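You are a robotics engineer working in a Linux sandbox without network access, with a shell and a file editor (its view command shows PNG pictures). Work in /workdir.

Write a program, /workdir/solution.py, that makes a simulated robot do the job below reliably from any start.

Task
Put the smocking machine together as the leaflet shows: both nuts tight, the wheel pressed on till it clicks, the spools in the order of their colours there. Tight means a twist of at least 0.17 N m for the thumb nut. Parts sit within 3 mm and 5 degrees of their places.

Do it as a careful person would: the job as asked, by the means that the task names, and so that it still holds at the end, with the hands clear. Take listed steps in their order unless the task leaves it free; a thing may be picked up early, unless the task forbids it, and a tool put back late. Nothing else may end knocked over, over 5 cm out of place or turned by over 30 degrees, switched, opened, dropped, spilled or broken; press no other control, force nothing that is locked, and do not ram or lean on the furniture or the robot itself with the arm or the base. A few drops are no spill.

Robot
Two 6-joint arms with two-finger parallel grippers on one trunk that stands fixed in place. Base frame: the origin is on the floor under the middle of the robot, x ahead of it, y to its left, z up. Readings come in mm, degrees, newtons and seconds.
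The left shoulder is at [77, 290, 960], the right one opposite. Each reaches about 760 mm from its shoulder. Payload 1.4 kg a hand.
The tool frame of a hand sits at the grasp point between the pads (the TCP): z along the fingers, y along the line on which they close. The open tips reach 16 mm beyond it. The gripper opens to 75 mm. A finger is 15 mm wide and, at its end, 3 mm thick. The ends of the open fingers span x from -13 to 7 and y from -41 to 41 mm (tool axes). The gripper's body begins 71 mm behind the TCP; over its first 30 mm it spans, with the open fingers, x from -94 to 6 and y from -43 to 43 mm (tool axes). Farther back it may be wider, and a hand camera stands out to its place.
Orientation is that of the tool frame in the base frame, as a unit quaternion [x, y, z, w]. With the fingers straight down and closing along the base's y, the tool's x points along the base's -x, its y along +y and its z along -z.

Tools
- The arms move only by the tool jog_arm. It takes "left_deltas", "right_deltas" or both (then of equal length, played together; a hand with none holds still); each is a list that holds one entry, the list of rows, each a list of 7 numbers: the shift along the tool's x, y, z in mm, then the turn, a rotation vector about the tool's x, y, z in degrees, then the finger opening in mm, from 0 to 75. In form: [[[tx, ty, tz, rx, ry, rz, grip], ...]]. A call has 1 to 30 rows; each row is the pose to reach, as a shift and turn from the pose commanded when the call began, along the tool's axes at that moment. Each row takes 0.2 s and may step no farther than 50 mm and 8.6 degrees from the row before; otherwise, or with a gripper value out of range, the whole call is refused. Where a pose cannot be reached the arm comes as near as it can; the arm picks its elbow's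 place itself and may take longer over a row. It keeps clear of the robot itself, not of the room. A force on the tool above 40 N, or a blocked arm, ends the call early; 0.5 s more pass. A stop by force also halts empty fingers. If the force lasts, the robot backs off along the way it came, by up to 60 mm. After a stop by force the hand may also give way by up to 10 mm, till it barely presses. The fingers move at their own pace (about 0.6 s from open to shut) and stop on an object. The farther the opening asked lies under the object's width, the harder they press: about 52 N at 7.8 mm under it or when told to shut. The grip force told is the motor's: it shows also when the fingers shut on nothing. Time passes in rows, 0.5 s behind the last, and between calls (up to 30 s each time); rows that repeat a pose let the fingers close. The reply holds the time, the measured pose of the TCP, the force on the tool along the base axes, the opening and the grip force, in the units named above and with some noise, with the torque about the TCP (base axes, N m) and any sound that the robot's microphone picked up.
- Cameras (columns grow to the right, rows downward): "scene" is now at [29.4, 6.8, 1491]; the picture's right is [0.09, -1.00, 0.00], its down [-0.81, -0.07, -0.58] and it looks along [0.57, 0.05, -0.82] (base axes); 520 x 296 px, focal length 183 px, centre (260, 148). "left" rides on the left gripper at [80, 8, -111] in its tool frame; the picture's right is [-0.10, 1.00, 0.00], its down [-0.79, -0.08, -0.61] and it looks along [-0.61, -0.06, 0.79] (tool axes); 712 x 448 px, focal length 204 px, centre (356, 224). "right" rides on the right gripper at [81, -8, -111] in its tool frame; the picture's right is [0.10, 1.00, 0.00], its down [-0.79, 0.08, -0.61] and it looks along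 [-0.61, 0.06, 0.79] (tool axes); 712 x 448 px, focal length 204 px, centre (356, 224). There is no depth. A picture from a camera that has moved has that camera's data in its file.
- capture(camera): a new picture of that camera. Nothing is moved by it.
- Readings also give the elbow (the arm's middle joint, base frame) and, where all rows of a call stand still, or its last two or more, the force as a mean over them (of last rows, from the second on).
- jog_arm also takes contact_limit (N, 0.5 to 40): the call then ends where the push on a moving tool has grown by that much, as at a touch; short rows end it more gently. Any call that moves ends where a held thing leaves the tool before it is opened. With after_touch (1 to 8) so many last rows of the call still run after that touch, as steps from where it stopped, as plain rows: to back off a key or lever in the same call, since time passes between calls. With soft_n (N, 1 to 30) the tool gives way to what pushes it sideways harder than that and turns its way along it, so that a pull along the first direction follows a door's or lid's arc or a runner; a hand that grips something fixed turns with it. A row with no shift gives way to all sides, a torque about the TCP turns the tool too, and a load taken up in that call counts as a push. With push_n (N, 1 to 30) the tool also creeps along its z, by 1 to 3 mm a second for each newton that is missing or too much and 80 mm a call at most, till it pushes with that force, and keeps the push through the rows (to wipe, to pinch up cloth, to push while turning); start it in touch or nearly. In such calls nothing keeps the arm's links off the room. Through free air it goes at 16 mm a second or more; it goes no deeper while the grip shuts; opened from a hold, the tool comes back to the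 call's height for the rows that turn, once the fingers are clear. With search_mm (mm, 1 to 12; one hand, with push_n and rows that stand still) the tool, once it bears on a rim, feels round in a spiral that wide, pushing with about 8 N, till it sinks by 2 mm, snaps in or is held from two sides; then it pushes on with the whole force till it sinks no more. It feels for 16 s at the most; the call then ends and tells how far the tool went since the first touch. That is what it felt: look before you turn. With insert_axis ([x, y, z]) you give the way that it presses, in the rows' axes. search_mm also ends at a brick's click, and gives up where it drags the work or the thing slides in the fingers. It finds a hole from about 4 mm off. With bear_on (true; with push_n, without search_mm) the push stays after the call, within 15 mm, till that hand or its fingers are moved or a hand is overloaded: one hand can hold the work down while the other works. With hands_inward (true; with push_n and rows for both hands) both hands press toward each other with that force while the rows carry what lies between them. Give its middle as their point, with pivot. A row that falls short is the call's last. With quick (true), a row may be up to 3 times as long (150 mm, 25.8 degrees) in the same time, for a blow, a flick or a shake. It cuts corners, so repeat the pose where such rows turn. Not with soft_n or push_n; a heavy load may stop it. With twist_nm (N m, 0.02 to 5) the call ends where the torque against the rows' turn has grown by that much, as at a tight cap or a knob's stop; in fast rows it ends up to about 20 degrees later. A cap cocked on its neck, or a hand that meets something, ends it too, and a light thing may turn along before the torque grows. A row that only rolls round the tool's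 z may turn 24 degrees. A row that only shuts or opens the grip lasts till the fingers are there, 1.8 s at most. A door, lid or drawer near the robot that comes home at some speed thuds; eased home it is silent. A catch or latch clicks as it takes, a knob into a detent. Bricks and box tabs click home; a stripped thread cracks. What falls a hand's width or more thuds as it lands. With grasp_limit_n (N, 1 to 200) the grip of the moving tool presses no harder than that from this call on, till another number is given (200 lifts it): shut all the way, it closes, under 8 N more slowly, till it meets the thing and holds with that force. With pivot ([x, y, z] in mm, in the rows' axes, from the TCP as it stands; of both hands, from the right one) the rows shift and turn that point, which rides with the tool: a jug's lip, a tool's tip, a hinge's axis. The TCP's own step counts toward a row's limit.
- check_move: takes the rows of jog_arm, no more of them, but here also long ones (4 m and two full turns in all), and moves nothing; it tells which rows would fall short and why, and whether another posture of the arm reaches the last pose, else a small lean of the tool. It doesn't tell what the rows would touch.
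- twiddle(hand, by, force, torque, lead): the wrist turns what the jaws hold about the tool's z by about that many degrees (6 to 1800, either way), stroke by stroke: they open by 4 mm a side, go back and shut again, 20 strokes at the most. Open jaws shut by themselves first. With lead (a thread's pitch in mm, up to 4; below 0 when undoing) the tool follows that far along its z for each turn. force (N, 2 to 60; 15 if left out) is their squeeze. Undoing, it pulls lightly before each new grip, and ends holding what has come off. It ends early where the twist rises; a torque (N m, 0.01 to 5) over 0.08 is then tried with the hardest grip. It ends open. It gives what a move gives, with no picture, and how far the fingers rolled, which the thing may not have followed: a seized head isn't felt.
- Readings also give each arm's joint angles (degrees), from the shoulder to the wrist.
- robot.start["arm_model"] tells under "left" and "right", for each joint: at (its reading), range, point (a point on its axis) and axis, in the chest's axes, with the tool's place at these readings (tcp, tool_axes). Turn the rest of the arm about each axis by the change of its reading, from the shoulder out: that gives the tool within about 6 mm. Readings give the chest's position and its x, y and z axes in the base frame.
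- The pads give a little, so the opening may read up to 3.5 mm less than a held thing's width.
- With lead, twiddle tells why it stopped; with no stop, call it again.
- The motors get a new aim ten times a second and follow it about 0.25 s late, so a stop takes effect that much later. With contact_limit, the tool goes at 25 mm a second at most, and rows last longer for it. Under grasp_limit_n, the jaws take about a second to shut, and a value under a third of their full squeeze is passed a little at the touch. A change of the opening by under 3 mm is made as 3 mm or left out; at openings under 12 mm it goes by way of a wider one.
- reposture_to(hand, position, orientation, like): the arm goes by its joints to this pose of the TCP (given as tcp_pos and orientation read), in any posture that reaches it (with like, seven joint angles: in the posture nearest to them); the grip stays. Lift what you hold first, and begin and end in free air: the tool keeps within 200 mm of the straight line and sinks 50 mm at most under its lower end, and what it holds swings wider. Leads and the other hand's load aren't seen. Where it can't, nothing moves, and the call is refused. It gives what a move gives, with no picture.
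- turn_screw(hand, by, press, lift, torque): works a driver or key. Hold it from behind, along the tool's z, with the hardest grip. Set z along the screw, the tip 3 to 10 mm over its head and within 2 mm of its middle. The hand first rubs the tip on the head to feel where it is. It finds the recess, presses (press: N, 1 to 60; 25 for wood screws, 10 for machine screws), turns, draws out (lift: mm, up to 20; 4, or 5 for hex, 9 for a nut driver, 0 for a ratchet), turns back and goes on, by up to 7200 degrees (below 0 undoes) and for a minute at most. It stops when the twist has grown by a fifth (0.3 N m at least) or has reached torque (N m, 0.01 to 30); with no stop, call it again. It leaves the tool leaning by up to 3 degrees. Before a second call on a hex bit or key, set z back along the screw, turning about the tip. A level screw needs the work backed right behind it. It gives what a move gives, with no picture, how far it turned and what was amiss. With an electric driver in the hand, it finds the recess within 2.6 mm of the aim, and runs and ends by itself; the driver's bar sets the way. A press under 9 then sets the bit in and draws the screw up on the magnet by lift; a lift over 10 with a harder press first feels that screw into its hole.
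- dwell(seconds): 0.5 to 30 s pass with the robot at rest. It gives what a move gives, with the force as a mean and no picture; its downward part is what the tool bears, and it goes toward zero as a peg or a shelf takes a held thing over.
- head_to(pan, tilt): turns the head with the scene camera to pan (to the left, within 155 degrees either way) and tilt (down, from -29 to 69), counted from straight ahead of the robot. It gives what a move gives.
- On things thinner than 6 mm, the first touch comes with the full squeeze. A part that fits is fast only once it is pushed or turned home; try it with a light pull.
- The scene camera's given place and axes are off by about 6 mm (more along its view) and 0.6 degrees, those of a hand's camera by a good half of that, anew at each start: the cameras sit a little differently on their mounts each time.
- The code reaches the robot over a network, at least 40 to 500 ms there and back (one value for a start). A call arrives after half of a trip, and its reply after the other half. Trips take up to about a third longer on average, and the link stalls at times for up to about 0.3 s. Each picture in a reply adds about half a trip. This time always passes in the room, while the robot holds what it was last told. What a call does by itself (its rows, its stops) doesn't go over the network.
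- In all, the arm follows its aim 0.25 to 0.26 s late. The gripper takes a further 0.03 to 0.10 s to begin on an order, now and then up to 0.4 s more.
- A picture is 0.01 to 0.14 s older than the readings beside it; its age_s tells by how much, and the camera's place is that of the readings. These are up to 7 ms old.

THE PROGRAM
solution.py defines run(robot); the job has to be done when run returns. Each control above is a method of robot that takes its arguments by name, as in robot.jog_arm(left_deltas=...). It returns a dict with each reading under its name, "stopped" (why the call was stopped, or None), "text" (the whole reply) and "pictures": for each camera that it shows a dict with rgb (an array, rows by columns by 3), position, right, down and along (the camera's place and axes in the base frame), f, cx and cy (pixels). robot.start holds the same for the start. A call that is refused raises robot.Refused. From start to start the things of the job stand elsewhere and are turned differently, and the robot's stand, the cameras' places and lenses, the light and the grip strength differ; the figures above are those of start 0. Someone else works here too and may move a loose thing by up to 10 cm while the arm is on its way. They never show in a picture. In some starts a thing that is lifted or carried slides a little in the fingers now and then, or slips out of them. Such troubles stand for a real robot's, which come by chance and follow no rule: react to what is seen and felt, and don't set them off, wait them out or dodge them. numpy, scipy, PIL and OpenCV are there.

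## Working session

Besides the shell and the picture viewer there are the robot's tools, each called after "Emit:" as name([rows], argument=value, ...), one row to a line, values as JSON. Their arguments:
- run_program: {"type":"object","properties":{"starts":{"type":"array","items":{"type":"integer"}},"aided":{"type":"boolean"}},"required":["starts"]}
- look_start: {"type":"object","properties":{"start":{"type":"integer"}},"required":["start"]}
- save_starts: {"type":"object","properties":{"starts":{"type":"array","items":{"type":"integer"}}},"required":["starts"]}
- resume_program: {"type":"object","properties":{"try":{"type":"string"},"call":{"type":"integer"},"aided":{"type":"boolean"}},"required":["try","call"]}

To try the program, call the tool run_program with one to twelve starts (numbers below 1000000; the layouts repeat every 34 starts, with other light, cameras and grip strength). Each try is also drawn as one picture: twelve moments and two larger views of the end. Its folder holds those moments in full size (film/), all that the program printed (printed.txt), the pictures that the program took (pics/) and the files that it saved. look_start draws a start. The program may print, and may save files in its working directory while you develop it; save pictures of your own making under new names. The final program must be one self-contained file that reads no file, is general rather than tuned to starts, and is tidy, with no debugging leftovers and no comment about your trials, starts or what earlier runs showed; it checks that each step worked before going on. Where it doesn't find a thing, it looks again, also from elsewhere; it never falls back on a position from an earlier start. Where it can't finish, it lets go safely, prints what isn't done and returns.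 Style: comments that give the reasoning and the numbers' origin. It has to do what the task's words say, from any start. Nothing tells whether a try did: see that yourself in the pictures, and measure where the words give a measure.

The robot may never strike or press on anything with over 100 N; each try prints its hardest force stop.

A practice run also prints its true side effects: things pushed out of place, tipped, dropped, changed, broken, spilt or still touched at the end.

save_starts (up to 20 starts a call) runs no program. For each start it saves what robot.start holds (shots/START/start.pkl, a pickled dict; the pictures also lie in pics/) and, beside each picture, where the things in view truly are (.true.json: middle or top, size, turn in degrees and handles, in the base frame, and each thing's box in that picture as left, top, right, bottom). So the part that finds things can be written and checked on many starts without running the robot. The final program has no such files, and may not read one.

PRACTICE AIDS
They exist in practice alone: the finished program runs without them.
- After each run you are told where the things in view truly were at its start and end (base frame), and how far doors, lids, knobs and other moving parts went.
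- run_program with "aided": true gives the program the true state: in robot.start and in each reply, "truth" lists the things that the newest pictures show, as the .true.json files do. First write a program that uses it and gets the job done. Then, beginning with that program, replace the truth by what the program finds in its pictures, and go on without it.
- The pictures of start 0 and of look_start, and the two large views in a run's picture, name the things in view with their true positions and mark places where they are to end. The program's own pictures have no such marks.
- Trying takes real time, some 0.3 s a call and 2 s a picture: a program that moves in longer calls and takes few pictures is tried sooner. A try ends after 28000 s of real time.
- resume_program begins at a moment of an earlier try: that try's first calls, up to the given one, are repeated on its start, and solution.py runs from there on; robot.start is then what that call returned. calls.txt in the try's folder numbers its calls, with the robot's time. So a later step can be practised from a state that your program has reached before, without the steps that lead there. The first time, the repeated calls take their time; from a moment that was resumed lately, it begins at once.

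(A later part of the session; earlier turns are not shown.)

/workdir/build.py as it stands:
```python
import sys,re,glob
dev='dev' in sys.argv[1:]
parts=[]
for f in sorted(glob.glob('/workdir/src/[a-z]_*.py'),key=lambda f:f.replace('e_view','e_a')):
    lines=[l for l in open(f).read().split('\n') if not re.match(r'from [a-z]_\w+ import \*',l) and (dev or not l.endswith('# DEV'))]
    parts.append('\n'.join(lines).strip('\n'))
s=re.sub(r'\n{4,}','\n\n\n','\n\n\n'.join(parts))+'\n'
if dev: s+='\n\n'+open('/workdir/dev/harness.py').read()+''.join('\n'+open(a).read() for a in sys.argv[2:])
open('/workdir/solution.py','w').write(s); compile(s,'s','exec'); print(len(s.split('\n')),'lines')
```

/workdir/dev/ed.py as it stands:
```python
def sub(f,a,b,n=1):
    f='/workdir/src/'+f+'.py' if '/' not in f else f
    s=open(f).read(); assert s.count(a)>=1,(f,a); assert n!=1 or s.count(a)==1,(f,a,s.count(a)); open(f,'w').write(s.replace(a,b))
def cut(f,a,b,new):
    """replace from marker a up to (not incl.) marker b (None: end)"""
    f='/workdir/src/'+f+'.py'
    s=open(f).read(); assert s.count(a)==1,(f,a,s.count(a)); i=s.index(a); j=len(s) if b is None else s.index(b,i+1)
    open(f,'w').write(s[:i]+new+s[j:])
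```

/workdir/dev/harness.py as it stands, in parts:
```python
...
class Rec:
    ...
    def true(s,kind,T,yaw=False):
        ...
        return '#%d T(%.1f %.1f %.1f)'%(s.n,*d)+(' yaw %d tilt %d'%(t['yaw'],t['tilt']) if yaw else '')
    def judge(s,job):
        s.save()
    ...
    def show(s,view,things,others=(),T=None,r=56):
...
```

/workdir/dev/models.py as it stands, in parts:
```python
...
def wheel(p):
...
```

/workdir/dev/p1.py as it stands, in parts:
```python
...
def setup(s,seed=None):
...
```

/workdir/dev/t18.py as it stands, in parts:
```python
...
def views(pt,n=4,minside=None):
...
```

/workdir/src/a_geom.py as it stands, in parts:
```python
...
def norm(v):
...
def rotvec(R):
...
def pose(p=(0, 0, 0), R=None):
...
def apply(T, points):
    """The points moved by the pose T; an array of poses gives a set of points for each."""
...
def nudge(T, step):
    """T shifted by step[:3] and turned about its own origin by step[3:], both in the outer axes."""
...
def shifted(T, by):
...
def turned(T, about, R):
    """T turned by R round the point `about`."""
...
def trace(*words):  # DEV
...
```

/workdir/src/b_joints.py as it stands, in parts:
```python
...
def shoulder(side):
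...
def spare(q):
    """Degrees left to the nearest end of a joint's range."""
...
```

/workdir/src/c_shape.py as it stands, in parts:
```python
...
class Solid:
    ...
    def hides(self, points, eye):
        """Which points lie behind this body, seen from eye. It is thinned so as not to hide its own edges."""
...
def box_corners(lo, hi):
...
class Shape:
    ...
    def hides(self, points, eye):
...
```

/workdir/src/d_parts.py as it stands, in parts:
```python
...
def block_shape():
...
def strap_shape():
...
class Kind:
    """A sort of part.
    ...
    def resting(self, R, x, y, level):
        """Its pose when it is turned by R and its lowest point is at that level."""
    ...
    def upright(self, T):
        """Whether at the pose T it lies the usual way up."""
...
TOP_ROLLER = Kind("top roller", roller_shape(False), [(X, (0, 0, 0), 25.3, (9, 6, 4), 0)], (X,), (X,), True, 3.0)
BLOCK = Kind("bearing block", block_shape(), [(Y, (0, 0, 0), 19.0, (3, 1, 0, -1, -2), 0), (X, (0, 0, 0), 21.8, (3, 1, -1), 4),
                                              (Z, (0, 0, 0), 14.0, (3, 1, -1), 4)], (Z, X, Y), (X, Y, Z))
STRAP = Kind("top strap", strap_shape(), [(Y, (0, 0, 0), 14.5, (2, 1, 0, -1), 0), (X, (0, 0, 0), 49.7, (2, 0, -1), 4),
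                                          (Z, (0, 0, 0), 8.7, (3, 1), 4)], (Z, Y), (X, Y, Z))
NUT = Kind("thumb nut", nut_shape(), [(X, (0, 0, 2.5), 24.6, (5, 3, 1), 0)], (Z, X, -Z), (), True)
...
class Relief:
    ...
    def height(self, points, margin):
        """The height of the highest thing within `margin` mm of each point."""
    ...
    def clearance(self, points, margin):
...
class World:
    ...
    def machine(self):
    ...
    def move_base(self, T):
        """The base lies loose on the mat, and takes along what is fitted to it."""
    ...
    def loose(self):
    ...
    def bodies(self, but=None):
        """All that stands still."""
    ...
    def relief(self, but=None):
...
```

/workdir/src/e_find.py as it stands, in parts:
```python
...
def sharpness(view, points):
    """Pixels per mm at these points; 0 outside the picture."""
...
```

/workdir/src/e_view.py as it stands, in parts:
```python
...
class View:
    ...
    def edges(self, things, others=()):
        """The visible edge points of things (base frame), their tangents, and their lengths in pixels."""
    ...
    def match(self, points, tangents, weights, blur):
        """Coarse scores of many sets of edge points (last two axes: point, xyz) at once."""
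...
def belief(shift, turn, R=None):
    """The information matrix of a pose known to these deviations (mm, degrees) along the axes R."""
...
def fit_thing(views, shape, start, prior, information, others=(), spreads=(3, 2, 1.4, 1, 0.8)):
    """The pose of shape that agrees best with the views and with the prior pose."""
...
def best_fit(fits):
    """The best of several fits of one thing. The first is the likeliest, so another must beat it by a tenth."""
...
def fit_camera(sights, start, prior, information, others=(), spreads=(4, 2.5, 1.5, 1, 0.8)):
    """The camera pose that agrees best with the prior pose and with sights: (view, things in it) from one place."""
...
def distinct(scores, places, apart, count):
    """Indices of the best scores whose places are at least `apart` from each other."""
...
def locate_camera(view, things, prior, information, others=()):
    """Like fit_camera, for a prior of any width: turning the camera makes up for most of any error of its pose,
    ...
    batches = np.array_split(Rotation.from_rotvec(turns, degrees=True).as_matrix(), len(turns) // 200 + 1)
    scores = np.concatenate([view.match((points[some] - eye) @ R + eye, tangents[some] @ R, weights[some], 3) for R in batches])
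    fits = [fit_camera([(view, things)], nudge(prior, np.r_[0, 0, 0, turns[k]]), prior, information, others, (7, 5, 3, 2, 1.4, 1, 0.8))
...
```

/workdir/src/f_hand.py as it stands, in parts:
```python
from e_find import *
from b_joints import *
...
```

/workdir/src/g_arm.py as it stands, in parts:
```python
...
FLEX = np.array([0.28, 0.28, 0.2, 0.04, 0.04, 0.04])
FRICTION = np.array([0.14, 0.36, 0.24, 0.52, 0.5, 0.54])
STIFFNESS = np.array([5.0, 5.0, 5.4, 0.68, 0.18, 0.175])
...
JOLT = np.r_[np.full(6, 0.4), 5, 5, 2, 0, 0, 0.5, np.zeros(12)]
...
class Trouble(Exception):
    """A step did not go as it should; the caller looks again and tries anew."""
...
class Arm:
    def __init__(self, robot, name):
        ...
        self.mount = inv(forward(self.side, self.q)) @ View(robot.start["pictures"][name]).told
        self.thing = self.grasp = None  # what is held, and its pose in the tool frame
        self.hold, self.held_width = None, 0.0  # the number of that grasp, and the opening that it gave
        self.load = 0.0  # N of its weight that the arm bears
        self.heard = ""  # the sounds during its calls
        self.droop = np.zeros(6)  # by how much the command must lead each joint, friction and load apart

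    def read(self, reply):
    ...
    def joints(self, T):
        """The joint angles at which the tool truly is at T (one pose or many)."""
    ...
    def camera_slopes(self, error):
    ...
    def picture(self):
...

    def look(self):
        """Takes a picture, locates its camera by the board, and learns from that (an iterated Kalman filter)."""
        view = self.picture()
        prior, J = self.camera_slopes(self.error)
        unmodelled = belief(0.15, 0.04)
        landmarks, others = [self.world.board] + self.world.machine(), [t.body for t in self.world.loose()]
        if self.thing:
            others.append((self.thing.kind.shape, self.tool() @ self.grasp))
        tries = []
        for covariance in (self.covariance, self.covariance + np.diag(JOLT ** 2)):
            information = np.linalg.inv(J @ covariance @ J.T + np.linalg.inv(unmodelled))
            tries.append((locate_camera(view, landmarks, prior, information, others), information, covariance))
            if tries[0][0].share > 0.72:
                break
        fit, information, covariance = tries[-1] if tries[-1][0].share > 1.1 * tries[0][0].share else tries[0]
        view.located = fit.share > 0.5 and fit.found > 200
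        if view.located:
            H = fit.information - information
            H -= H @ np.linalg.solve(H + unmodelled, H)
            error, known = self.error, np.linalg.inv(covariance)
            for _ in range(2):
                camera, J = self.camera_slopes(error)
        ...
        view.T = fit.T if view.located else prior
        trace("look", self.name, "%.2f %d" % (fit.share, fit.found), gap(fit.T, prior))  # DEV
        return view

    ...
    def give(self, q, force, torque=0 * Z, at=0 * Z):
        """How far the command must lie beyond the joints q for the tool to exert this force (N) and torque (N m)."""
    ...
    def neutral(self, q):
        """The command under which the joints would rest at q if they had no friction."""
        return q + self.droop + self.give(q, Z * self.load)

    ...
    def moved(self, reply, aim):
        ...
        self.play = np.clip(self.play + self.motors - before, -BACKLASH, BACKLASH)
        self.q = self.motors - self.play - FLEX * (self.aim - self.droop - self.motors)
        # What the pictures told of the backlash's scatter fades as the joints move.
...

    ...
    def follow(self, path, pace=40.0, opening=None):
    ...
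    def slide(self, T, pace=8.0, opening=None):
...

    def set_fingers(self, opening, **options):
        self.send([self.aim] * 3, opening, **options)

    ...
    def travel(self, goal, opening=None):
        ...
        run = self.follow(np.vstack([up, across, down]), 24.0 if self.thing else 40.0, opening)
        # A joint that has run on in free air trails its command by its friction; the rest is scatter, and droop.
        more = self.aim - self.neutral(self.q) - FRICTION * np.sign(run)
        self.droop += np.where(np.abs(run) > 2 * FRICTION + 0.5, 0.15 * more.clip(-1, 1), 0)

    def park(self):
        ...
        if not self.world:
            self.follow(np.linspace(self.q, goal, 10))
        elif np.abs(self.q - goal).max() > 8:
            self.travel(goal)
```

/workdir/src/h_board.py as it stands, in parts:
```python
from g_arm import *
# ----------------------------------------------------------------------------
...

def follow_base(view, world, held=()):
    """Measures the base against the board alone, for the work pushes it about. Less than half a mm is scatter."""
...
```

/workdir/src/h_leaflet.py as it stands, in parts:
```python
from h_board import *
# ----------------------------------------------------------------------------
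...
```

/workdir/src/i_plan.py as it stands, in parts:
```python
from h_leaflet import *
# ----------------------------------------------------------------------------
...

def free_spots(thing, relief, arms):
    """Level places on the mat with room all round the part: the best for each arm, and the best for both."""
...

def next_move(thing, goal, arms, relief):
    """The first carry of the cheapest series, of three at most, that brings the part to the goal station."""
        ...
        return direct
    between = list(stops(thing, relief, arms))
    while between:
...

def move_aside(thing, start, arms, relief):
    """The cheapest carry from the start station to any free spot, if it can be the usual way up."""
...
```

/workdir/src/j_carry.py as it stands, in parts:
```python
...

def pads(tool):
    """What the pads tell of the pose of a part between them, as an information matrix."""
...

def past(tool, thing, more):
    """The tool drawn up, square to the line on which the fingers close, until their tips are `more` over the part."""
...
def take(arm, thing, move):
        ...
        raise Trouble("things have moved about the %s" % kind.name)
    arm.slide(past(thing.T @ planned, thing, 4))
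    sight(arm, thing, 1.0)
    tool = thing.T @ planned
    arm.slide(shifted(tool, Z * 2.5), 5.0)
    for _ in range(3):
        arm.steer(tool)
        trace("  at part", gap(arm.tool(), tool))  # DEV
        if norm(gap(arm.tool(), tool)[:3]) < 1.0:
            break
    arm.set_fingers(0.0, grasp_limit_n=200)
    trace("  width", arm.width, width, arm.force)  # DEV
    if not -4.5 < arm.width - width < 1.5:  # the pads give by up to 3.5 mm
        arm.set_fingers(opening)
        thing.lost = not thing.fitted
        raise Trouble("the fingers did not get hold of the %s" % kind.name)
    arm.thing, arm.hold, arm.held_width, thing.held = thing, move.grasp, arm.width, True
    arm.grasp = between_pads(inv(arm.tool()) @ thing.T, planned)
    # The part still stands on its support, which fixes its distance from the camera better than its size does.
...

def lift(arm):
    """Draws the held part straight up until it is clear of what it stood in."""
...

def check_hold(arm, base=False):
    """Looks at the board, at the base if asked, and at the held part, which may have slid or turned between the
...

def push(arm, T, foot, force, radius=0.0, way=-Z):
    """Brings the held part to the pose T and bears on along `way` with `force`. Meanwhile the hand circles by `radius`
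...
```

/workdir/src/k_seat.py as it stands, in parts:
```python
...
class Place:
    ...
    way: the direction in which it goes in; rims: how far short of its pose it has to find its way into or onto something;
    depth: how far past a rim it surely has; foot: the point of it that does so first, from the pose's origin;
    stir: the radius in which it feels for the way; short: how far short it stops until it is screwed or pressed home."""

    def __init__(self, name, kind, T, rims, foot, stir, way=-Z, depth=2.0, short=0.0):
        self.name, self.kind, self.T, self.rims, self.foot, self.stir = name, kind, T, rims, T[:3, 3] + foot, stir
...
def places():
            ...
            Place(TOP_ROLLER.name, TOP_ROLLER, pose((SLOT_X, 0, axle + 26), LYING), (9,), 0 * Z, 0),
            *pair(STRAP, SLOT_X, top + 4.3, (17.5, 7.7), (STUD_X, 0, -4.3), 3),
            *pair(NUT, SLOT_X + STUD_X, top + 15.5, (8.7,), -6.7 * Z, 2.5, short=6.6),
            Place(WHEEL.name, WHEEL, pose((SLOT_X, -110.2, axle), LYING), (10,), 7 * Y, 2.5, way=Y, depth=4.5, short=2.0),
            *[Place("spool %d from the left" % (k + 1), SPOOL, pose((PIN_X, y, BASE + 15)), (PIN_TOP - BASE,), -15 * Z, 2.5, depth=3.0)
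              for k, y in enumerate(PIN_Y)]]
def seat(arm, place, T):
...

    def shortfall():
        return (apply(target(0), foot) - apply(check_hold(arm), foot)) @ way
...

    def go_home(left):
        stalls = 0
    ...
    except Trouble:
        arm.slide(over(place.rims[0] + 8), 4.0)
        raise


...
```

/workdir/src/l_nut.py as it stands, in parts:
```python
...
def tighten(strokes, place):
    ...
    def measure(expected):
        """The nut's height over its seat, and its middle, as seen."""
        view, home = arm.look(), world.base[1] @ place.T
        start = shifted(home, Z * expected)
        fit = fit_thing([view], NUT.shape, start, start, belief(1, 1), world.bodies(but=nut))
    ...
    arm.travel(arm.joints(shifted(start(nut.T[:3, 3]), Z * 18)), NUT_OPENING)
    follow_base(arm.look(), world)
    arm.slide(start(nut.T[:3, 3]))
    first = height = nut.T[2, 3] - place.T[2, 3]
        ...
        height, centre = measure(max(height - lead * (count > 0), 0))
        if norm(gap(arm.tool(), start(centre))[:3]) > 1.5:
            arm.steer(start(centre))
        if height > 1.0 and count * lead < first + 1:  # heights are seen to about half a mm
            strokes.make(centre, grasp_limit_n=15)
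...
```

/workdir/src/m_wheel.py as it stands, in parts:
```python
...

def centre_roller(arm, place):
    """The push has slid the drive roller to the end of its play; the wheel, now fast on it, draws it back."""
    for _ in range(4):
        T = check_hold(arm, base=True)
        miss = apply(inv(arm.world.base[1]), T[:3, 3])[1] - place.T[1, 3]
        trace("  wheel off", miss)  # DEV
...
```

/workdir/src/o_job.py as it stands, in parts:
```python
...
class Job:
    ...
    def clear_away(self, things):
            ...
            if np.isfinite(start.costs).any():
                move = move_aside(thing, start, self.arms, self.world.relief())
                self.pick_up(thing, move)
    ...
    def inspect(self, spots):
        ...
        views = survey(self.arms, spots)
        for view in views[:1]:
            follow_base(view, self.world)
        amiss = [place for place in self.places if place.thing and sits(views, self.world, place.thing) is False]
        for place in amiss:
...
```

```bash
cd /workdir; cp -r src old/src3; cd dev; cat > e1.py <<'EOF'
from ed import *
# grips
sub('d_parts','''BLOCK = Kind("bearing block", block_shape(), [(Y, (0, 0, 0), 19.0, (3, 1, 0, -1, -2), 0), (X, (0, 0, 0), 21.8, (3, 1, -1), 4),
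                                              (Z, (0, 0, 0), 14.0, (3, 1, -1), 4)], (Z, X, Y), (X, Y, Z))
STRAP = Kind("top strap", strap_shape(), [(Y, (0, 0, 0), 14.5, (2, 1, 0, -1), 0), (X, (0, 0, 0), 49.7, (2, 0, -1), 4),
                                          (Z, (0, 0, 0), 8.7, (3, 1), 4)], (Z, Y), (X, Y, Z))''',
'''# Blocks and straps go in right beside a roller's end, whose crest the fingers pass best if they hold them off the middle.
BLOCK = Kind("bearing block", block_shape(), [(Y, (0, 0, 0), 19.0, (3, 1, -1, -2, -3), 0), (Y, (5, 0, 0), 19.0, (2, 0, -1, -2), 0.5),
                                              (X, (0, 0, 0), 21.8, (3, 1, -1), 4), (Z, (0, 0, 0), 14.0, (3, 1, -1), 4)], (Z, X, Y), (X, Y, Z))
STRAP = Kind("top strap", strap_shape(), [(Y, (0, 0, 0), 14.5, (2, 0), 0), (Y, (15, 0, 0), 14.5, (2, 1, 0, -1), 0.5),
                                          (X, (0, 0, 0), 49.7, (2, 0, -1), 4), (Z, (0, 0, 0), 8.7, (3, 1), 4)], (Z, Y), (X, Y, Z))''')
# spots
cut('i_plan','def free_spots(','def next_move(','''def free_spots(radius, relief, arms, count):
    """Places on the mat with room all round a part of that radius: the best few for each arm, and for both."""
    x, y = np.meshgrid(np.arange(-170, 110, 10.0), np.arange(-380, 381, 10.0))
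    spots = np.c_[x.ravel(), y.ravel(), np.full(x.size, MAT)]
    inside = ((spots[:, :2] > BOARD[0] + radius + 12) & (spots[:, :2] < BOARD[1] - radius - 12)).all(1)
    crowding = sum(relief.height(spots, radius + room) > MAT + 1 for room in (8, 16, 25, 40, 60))
    spots, crowding = spots[inside & (crowding < 5)], crowding[inside & (crowding < 5)]
    # An arm has the widest choice of postures some 380 mm from its shoulder.
    reach = [np.abs(np.linalg.norm((spots - apply(arm.site, shoulder(arm.side)))[:, :2], axis=1) - 380) for arm in arms]
    return spots[sorted({k for r in reach + [np.max(reach, axis=0)] if len(r) for k in distinct(-r - 30 * crowding, spots, 60, count)})]


def stops(kind, relief, arms, count):
    """Stations at which a part may be put down on the way. It may be let go leaning a little, and drops flat."""
    for rest in kind.rests:
        footprint = (kind.corners @ rest.T)[:, :2]
        middle = (footprint.min(0) + footprint.max(0)) / 2
        turns = 1 if kind.round and abs(rest[2, 2]) > 0.9 else 12 if len(kind.flips) > 1 else 24
        for spot, k in itertools.product(free_spots(int(np.linalg.norm(footprint - middle, axis=1).max()), relief, arms, count), range(turns)):
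            R = rot(Z, 15 * k)
            yield Station(kind, kind.resting(R @ rest, *spot - R @ np.r_[middle, 0]), care=1.5).rate(arms, relief)


''')
sub('i_plan','between = list(stops(thing, relief, arms))','between = list(stops(thing.kind, relief, arms, 1))')
cut('i_plan','def move_aside(',None,'''def move_aside(start, arms, relief):
    """The cheapest carry from the start station to any free spot, if it can be the usual way up."""
    for count in (1, 5):
        moves = [Move(arms, start, stop) for stop in stops(start.kind, relief, arms, count)]
        for move in sorted(moves, key=lambda m: m.cost - 4 * start.kind.upright(m.end.T))[:20]:
            move = Move(arms, start, move.end.check(relief))
            if np.isfinite(move.cost):
                return move
    raise Trouble("there is no way to put the %s aside" % start.kind.name)
''')
sub('o_job','move_aside(thing, start','move_aside(start',0)
# arm
sub('g_arm','FRICTION = np.array([0.14, 0.36, 0.24, 0.52, 0.5, 0.54])','FRICTION = np.array([0.08, 0.28, 0.13, 0.5, 0.45, 0.48])')
sub('g_arm','''        self.droop = np.zeros(6)  # by how much the command must lead each joint, friction and load apart
''','''        self.free_moves = 0
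''')
sub('g_arm','''        self.thing = self.grasp = None  # what is held, and its pose in the tool frame
''','''        self.thing = self.gripped = self.grasp = None  # what is held; its pose in the tool frame, as gripped and as seen last
''')
sub('g_arm','return q + self.droop + self.give(q, Z * self.load)','return q + self.give(q, Z * self.load)')
sub('g_arm','FLEX * (self.aim - self.droop - self.motors)','FLEX * (self.aim - self.motors)')
sub('g_arm','''        # A joint that has run on in free air trails its command by its friction; the rest is scatter, and droop.
        more = self.aim - self.neutral(self.q) - FRICTION * np.sign(run)
        self.droop += np.where(np.abs(run) > 2 * FRICTION + 0.5, 0.15 * more.clip(-1, 1), 0)
''','''        self.learn_command(run)

    def learn_command(self, run):
        """Rows count from the commanded pose, which no reading tells. But a joint that has run on in free air trails
        its command by just its friction, so the mean of what is left over is the error of self.aim."""
        more = self.aim - self.neutral(self.q) - FRICTION * np.sign(run)
        self.free_moves += 1
        self.aim = self.aim - np.where(np.abs(run) > 2 * FRICTION + 0.5, more.clip(-2, 2), 0) / min(self.free_moves + 0.5, 16)
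''')
sub('g_arm','''            self.follow(np.linspace(self.q, goal, 10))
''','''            self.learn_command(self.follow(np.linspace(self.q, goal, 10)))
''')
sub('g_arm','''    def set_fingers(''','''    def settle(self, T, tolerance, at=TIP_MIDDLE):
        """Each move scatters anew by a millimetre or two, so this steers until the point `at` is near enough to its
        place in the pose T, getting less strict as it goes on."""
        for tries in range(9):
            miss = apply(self.tool(), at) - apply(T, at)
            trace("  miss", miss)  # DEV
            if norm(miss) < tolerance * (1 + tries / 6):
                return
            self.steer(T, at)

    def set_fingers(''')
cut('g_arm','    def look(self):','        if view.located:\n','''    def look(self):
        """Takes a picture, locates its camera by the board, then the machine's base, which lies loose, and then the
        camera again by both. From that it learns its errors (an iterated Kalman filter)."""
        view, world = self.picture(), self.world
        prior, J = self.camera_slopes(self.error)
        unmodelled, others = belief(0.15, 0.04), [t.body for t in world.loose()]
        if self.thing:
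            others.append((self.thing.kind.shape, self.tool() @ self.grasp))
        tries = []
        for covariance in (self.covariance, self.covariance + np.diag(JOLT ** 2)):
            information = np.linalg.inv(J @ covariance @ J.T + np.linalg.inv(unmodelled))
            tries.append((locate_camera(view, [world.board], prior, information, others + world.machine()), information, covariance))
            if tries[0][0].share > 0.72:
                break
        fit, information, covariance = tries[-1] if tries[-1][0].share > 1.1 * tries[0][0].share else tries[0]
        view.T, view.located = fit.T, fit.share > 0.5 and fit.found > 150
        note = "%.2f %d" % (fit.share, fit.found)  # DEV
        view.base_seen = view.located and follow_base(view, world, others)
        if view.base_seen:
            fit = fit_camera([(view, [world.board] + world.machine())], fit.T, prior, information, others, (1.5, 1, 0.8))
''')
sub('g_arm','''trace("look", self.name, "%.2f %d" % (fit.share, fit.found), gap(fit.T, prior))''','''trace("look", self.name, note, "%.2f %d" % (fit.share, fit.found), gap(fit.T, prior))''')
import os
os.rename('/workdir/src/h_board.py','/workdir/src/f_board.py')
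sub('f_board','from g_arm import *','from e_find import *'); sub('f_hand','from e_find import *','from f_board import *'); sub('h_leaflet','from h_board import *','from g_arm import *')
cut('f_board','def follow_base(',None,'''def follow_base(view, world, others):
    """Measures the base in a located view, for the work pushes it about; if it is not near its last place, looks for
    it within 12 cm. Returns whether it is seen well."""
    shape, T = world.base

    def fit_from(start):
        return fit_thing([view], shape, start, start, belief((3, 3, 0.01), (0.001, 0.001, 2)), others, (4, 2.5, 1.5, 1, 0.8))

    near = sharpness(view, apply(T, box_corners((-50, -80, BASE), (50, 80, BASE)))).max() > 0.75
    others = others + [world.board] + world.machine()[1:]
    fit = fit_from(T)
    if near and fit.visible > 350 and fit.share < 0.55:
        points, tangents, weights = view.edges([(shape, pose())], hide=False)
        some = slice(None, None, len(points) // 120 + 1)
        steps = np.array(list(itertools.product(range(-120, 121, 5), range(-120, 121, 5), [0], [0], [0], range(-24, 25, 4))), float)
        poses = np.array([nudge(T, step) for step in steps])
        scores = np.concatenate([view.match(apply(P, points[some]), tangents[some] @ P[:, :3, :3].swapaxes(1, 2), weights[some], 3)
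                                 for P in np.array_split(poses, 40)])
        fit = best_fit([fit] + [fit_from(poses[k]) for k in distinct(scores, steps, 9, 5)])
    step = gap(fit.T, T)
    seen = fit.found > 250 and fit.share > 0.55
    if near: trace("  base %.2f %d" % (fit.share, fit.found), step[[0, 1, 5]], gap(fit.T, np.eye(4))[[0, 1, 5]])  # DEV
    moved = norm(step * [1, 1, 0, 0, 0, 1.7])  # about what its corners have gone; under 0.6 mm is scatter
    if near and seen and moved > 0.6:
        world.move_base(fit.T)
    return seen and (near or moved < 2)
''')
sub('f_board','''        points, tangents, weights = view.edges([(shape, pose())], hide=False)
        some = slice(None, None, len(points) // 120 + 1)
''','''        points, tangents, lengths = shape.edges(apply(inv(T), view.T[:3, 3]))
        some = np.flatnonzero(~shape.hides(points, apply(inv(T), view.T[:3, 3])))[::3]
''')
sub('f_board','weights[some], 3)','lengths[some], 3)')
# carry
cut('j_carry','    arm.slide(past(thing.T @ planned, thing, 4))','def lift(arm)','''    arm.slide(past(thing.T @ planned, thing, 4))
    sight(arm, thing, 1.0)
    arm.slide(thing.T @ planned, 5.0)
    arm.settle(thing.T @ planned, 1.0)
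    # While the part stands on its support, that fixes its distance from the camera better than its size does.
    tool = sight(arm, thing, 1.0).T @ inv(arm.mount)
    arm.set_fingers(0.0, grasp_limit_n=200)
    trace("  width", arm.width, width, arm.force)  # DEV
    if not -4.5 < arm.width - width < 1.5:  # the pads give by up to 3.5 mm
        arm.set_fingers(opening)
        thing.lost = not thing.fitted
        raise Trouble("the fingers did not get hold of the %s" % kind.name)
    arm.thing, arm.hold, arm.held_width, arm.load, thing.held = thing, move.grasp, arm.width, kind.weight, True
    arm.gripped = arm.grasp = between_pads(inv(tool) @ thing.T, planned)


''')
cut('j_carry','def pads(tool):','def past(','''def slack(tool, T, level, upright, turn):
    """The information matrix of the pose T of a part between the pads: at the fingertips it may have shifted by
    `level` and `upright` mm and turned by `turn` degrees, but only in the pads' plane."""
    lever = np.eye(6)
    lever[:3, 3:] = np.radians(np.cross(apply(tool, TIP_MIDDLE - 3 * Z) - T[:3, 3], np.eye(3)))
    return lever.T @ (belief((level, level, upright), turn) + belief((1e3, 0.15, 1e3), (0.2, 1e3, 0.2), tool)) @ lever


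''')
cut('j_carry','def check_hold(','def push(','''def check_hold(arm, free=True):
    """Looks at the held part, and returns its pose as seen and the view. In free air it may have slid down or turned
    between the pads. One view tells little of distance, so that is believed only if it fits clearly better."""
    kind, view = arm.thing.kind, arm.look()
    tool, others = view.T @ inv(arm.mount), arm.world.bodies()
    prior = tool @ arm.gripped
    fit = fit_thing([view], kind.shape, prior, prior, slack(tool, prior, 0.3, 0.4, 0.4), others, (1.5, 1, 0.8))
    note = "%.2f %d" % (fit.share, fit.found); arm.robot.held(arm, view, free)  # DEV
    if free and fit.share < 0.75:
        starts = [shifted(turned(prior, apply(tool, TIP_MIDDLE), rot(tool[:3, 1], turn)), Z * rise)
                  for rise, turn in itertools.product((0, -3.5, -7), (0, -10, 10))]
        fits = [fit_thing([view], kind.shape, T, prior, slack(tool, prior, 0.8, 4, 8), others) for T in starts]
        slid = max(fits, key=lambda f: f.share)
        note += " alt %.2f %d %s" % (slid.share, slid.found, gap(slid.T, prior).round(1))  # DEV
        if slid.share > max(fit.share + 0.12, 0.55) and slid.found > fit.found + 15:
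            fit, arm.gripped = slid, inv(tool) @ slid.T
            note += " SLID"  # DEV
    trace("  hold", note, gap(fit.T, prior).round(1), arm.width, arm.force, arm.robot.true(kind, fit.T))  # DEV
    arm.robot.show(view, [(kind.shape, fit.T)] + arm.world.machine(), [], fit.T)  # DEV
    if free and fit.share < 0.25 or abs(arm.width - arm.held_width) > 3:
        raise Trouble("the %s does not sit in the fingers as it should" % kind.name)
    arm.grasp = inv(tool) @ fit.T
    return fit.T, view


''')
# seat
sub('k_seat','way=-Z, depth=2.0, short=0.0','way=-Z, depth=4.0, short=0.0')
sub('k_seat','(STUD_X, 0, -4.3), 3),','(STUD_X, 0, -4.3), 3, depth=3.0),')
sub('k_seat','-6.7 * Z, 2.5, short=6.6),','-6.7 * Z, 2.5, depth=2.0, short=6.6),')
sub('k_seat','-15 * Z, 2.5, depth=3.0)','-15 * Z, 2.5)')
sub('k_seat','depth: how far past a rim it surely has;','depth: how far past a rim it is pushed to see whether it has;')
cut('k_seat','    def shortfall():','    def go_home(','''    def shortfall(free=False):
        seen, view = check_hold(arm, free)
        if not view.base_seen:
            raise Trouble("the machine's base is not to be seen")
        return (apply(target(0), foot) - apply(seen, foot)) @ way

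    def pass_rim(rim):
        for offset in [0 * Z, 0 * Z] + [1.2 * rot(way, angle) @ np.roll(way, 1) for angle in (0, 180, 90, 270)]:
            arm.slide(over(rim + 3.5, offset), 4.0)
            shortfall(free=rim == place.rims[0])
            push(arm, target(rim - place.depth, offset), foot, 3.0, place.stir, way)
            left = shortfall()
            trace("  rim", rim, offset, "%.1f" % left, arm.force, apply(arm.tool() @ arm.grasp, foot) - apply(target(left), foot))  # DEV
            if left < rim - 0.6 * place.depth:
                return left
        raise Trouble("the %s does not go in" % place.kind.name)

''')
sub('k_seat','''    check_hold(arm, base=True)
''','''    shortfall(free=True)
''')
sub('k_seat','''        arm.slide(over(place.rims[0] + 8), 4.0)
        raise
''','''        if arm.width > 3:
            arm.slide(over(place.rims[0] + 8), 4.0)
        raise
    if place.kind in (DRIVE_ROLLER, TOP_ROLLER):
        centre_roller(arm, place)


def centre_roller(arm, place):
    """A roller has some millimetres of play along its axis. Slides it to the middle, by itself or by its wheel."""
    for _ in range(4):
        T = check_hold(arm, free=False)[0]
        miss = apply(inv(arm.world.base[1]), T[:3, 3])[1] - place.T[1, 3]
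        trace("  roller off", miss)  # DEV
        if abs(miss) < 1.0:
            break
        way = -arm.world.base[1][:3, 1] * np.sign(miss)
        push(arm, shifted(T, way * abs(miss)), 0 * Z, 0.7, way=way)
''')
cut('m_wheel','\n\ndef centre_roller(',None,'')
sub('l_nut','    follow_base(arm.look(), world)\n','    arm.look()\n')
sub('l_nut','''        if norm(gap(arm.tool(), start(centre))[:3]) > 1.5:
            arm.steer(start(centre))
''','''        arm.settle(start(centre), 1.5)
''')
sub('o_job','''        for view in views[:1]:
            follow_base(view, self.world)
''','')
sub('/workdir/dev/harness.py','''    def judge(s,job):''','''    def held(s,arm,view,free):
        s.notes.append(dict(n=s.n,arm=arm.name,kind=arm.thing.kind.name,T=view.T,mount=arm.mount,gripped=arm.gripped,width=arm.width,free=free,base=arm.world.base[1],
            things=[(t.kind.name,t.T,t.fitted) for t in arm.world.things if not (t.held or t.lost)],B=s.B))
    def judge(s,job):''')
EOF
python e1.py; cd ..; python build.py dev; grep -n "pads(\|follow_base\|droop" src/*.py; cd dev; export OMP_NUM_THREADS=1; (python p1.py 1 $(seq 0 2 33) > /tmp/p1a.txt 2>&1 &); python p1.py 1 21 $(seq 1 2 19) > /tmp/p1b.txt 2>&1; cat /tmp/p1a.txt /tmp/p1b.txt
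```

```text
2519 lines
src/f_board.py:24:def follow_base(view, world, others):
src/g_arm.py:109:        view.base_seen = view.located and follow_base(view, world, others)
src/j_carry.py:21:def between_pads(grasp, planned):
src/j_carry.py:67:    arm.gripped = arm.grasp = between_pads(inv(tool) @ thing.T, planned)
0 10lr 2l 1r 11lr 4l 1r 1r 2r 0r 2r 3r 0r 2l 1l 3l 12lr 74s
2 11lr 1l 4r 12lr 3l 6r !FAIL(right top strap start [0 0] goal [32 78]) 2l 2r 6r 3r 2l 0l 1l 1l 2l 54s
4 9lr 2l 1r 5r 4l 1r 1r 2r 0r 2r 3r 0r 2l 1r 3l 13lr 49s
6 5l 0l 0r 9l 2l 0r 1r 1l 0r 0l 3r 0l 0l 0l 20ll 1l 25s
8 1l 0l 1r 3l 2l 1r 1r 1l 0r 3l 3r 0l 0l 0l 0l 0l 16s
10 4l 0l 0r 6l 16ll 0r 1r 2l 0r 0l 3r 0l 0l 0l 0l 0l 28s
12 8l 1l 1r 11lr 3l 1r 4r 26ll 1r 3r 3r 0l 1l 1l 1l 2l 37s
21 7r 6l 2r 12lr 8l 4r 5r 34llr 1r 17rr 4r 0r 5l 5l 9l 9lr 71s
1 3l 0l 1r 5l 2l 1r 1r 1l 0r 3r 3r 0l 0l 0l 0l 0l 15s
3 9l 1l 1r 16lr 3l 1r 1r 2l 1r 1l 3r 0l 0r 1l 1l 3l 27s
5 1l 0l 0r 3l 2l 0r 2l 4l 0r 0l 3r 0l 0l 0l 0l 0l 16s
7 5r 1l 0r 5r 3l 0r 1r 1r 0r 1r 3r 0r 2l 1l 1l 3l 15s
9 3l 0l 1r 5l 2l 1r 4r 1l 0r 1l 3r 0l 0l 0l 0l 0l 17s
11 3l 0l 1r 5l 2l 1r 1r 1l 0r 0l 3r 0l 0l 0l 0l 9l 15s
13 5l 0l 0r 11lr 15ll 0r 5r 6l 0r 0l 3r 0l 0l 0l 0l 1l 37s
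15 8l 1l 1r 11lr 3l 1r 1r 2l 1r !FAIL(left thumb nut start [0 0] goal [730 368]) 3r 0l 2l 1l 1l 2l 33s
17 0l 0l 1r 2l 2l 1r 1l 1l 0r 1l 3r 0l 0l 0l 0l 0l 14s
19 3r 2l 0r 3r 4l 0r 1r 1r 0r 16rr 3r 1l 0r 1r 3l 3r 22s
```

```bash
cd /workdir/dev; export OMP_NUM_THREADS=1; cat /tmp/p1a.txt | tail -n +8; cat > p3.py <<'EOF'
from p1 import *
for s,kind in ((2,STRAP),(15,NUT)):
    job,w=setup(s,100+s)
    for th in w.things:
        if th.kind is kind:
            relief=w.relief(but=th); g=Station(kind,th.T)
            likely=(g.tools[...,2,2]<-0.35)&(np.abs(g.tools[...,2,1])<0.55); like,grasp=np.nonzero(likely); tools=g.tools[like,grasp]
            c=g.clearance(relief,tools,grasp); sp=np.max([spare(a.joints(np.array([tools,shifted(tools,g.way)]))).min(0) for a in job.arms],0)
            print(s,th.T[:3,3],rotvec(th.T),'clear',(c>=0).sum(),'reach',(sp>2).sum(),'best clr reachable %.1f'%c[sp>2].max(), [(t.kind.name,(t.T[:3,3]-th.T[:3,3]).round()) for t in w.things if t is not th and norm(t.T[:3,3]-th.T[:3,3])<70])
EOF
python p3.py
```

```text
14 9lr 1l 1r 11lr 3l 1r 1r 16ll 1r 1l 3r 0l 0l 1l 1l 2l 53s
16 1l 0l 0r 5l 2l 0r 2l 1l 0r 1r 3r 0l 0l 0l 0l 0l 16s
18 5r 1l 0r 11lr 17lr 0r 1r 1r 0r 11r 3r 0r 0l 1l 1l 3l 41s
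20 8l 1l 4r 11l 3l 6r 2r 2l 2r 6r 3r 0l 3l 1l 1l 2l 11s
22 3l 0l 1r 5l 2l 1r 1r 2l 0r 0l 3r 0l 0l 0l 0l 0l 15s
Traceback (most recent call last):
  File "/workdir/dev/p1.py", line 17, in <module>
    th=min([t for t in w.loose() if t.kind is place.kind],key=lambda t:norm(t.T[:3,3]-place.T[:3,3]))
ValueError: min() iterable argument is empty
2 [-184.  326.  753.] [ 0.  0. 32.] clear 704 reach 956 best clr reachable 4.7 []
2 [ 71. 131. 753.] [  -0.   -0. -160.] clear 456 reach 244 best clr reachable 0.9 []
15 [ -64. -145.  756.] [ 0.  0. 24.] clear 2956 reach 3008 best clr reachable 7.4 []
15 [ 160. -230.  747.] [170.19 -58.6   -0.  ] clear 930 reach 450 best clr reachable -0.6 []
```

```bash
cd /workdir; ls; wc -l src/*; ls dev runs | head -120
```

```text
__pycache__
build.py
dev
explib.py
kin.py
old
pics
runs
shots
solution.py
src
start0
tab.py
v.py
      0 src/__pycache__
     92 src/a_geom.py
     66 src/b_joints.py
    123 src/c_shape.py
    277 src/d_parts.py
    264 src/e_find.py
    217 src/e_view.py
     49 src/f_board.py
     67 src/f_hand.py
    299 src/g_arm.py
     46 src/h_leaflet.py
    137 src/i_plan.py
    144 src/j_carry.py
    128 src/k_seat.py
    118 src/l_nut.py
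     61 src/m_wheel.py
    112 src/n_search.py
    236 src/o_job.py
   2436 total
dev:
P.pkl
__pycache__
ba.py
boot.py
data.py
e1.py
ed.py
harness.py
job1.py
lag.py
models.py
p1.py
p2.py
p3.py
s1.py
s2.py
s3.py
s4.py
s5.py
s6.py
s7.py
s8.py
s9.py
t1.py
t10.py
t11.py
t12.py
t13.py
t14.py
t15.py
t16.py
t17.py
t18.py
t19.py
t2.py
t20.py
t21.py
t3.py
t30.py
t31.py
t32.py
t33.py
t4.py
t40.py
t41.py
t42.py
t5.py
t6.py
t7.py
t8.py
t9.py
trace.txt
truthlib.py
u1.py
u2.py
u3.py
u4.py
u5.py
u6.py
util.py
w1.py
x_ramp.py
x_steer.py

runs:
002_start1
004_start0
005_start0
006_start5
007_start7
008_start41
009_start7
010_start7
011_start7
012_start7
013_start7
014_start7
015_start7
016_start7
017_start7
018_start7
019_start7
020_start7
021_start7
022_start7
023_start7
024_start7
025_start1
025_start21
025_start23
025_start3
026_start10
026_start12
026_start13
026_start15
026_start17
026_start18
026_start19
026_start25
026_start26
026_start32
026_start6
026_start8
027_start103
027_start109
027_start123
028_start103
029_start103
029_start123wc: src/__pycache__: Is a directory
```

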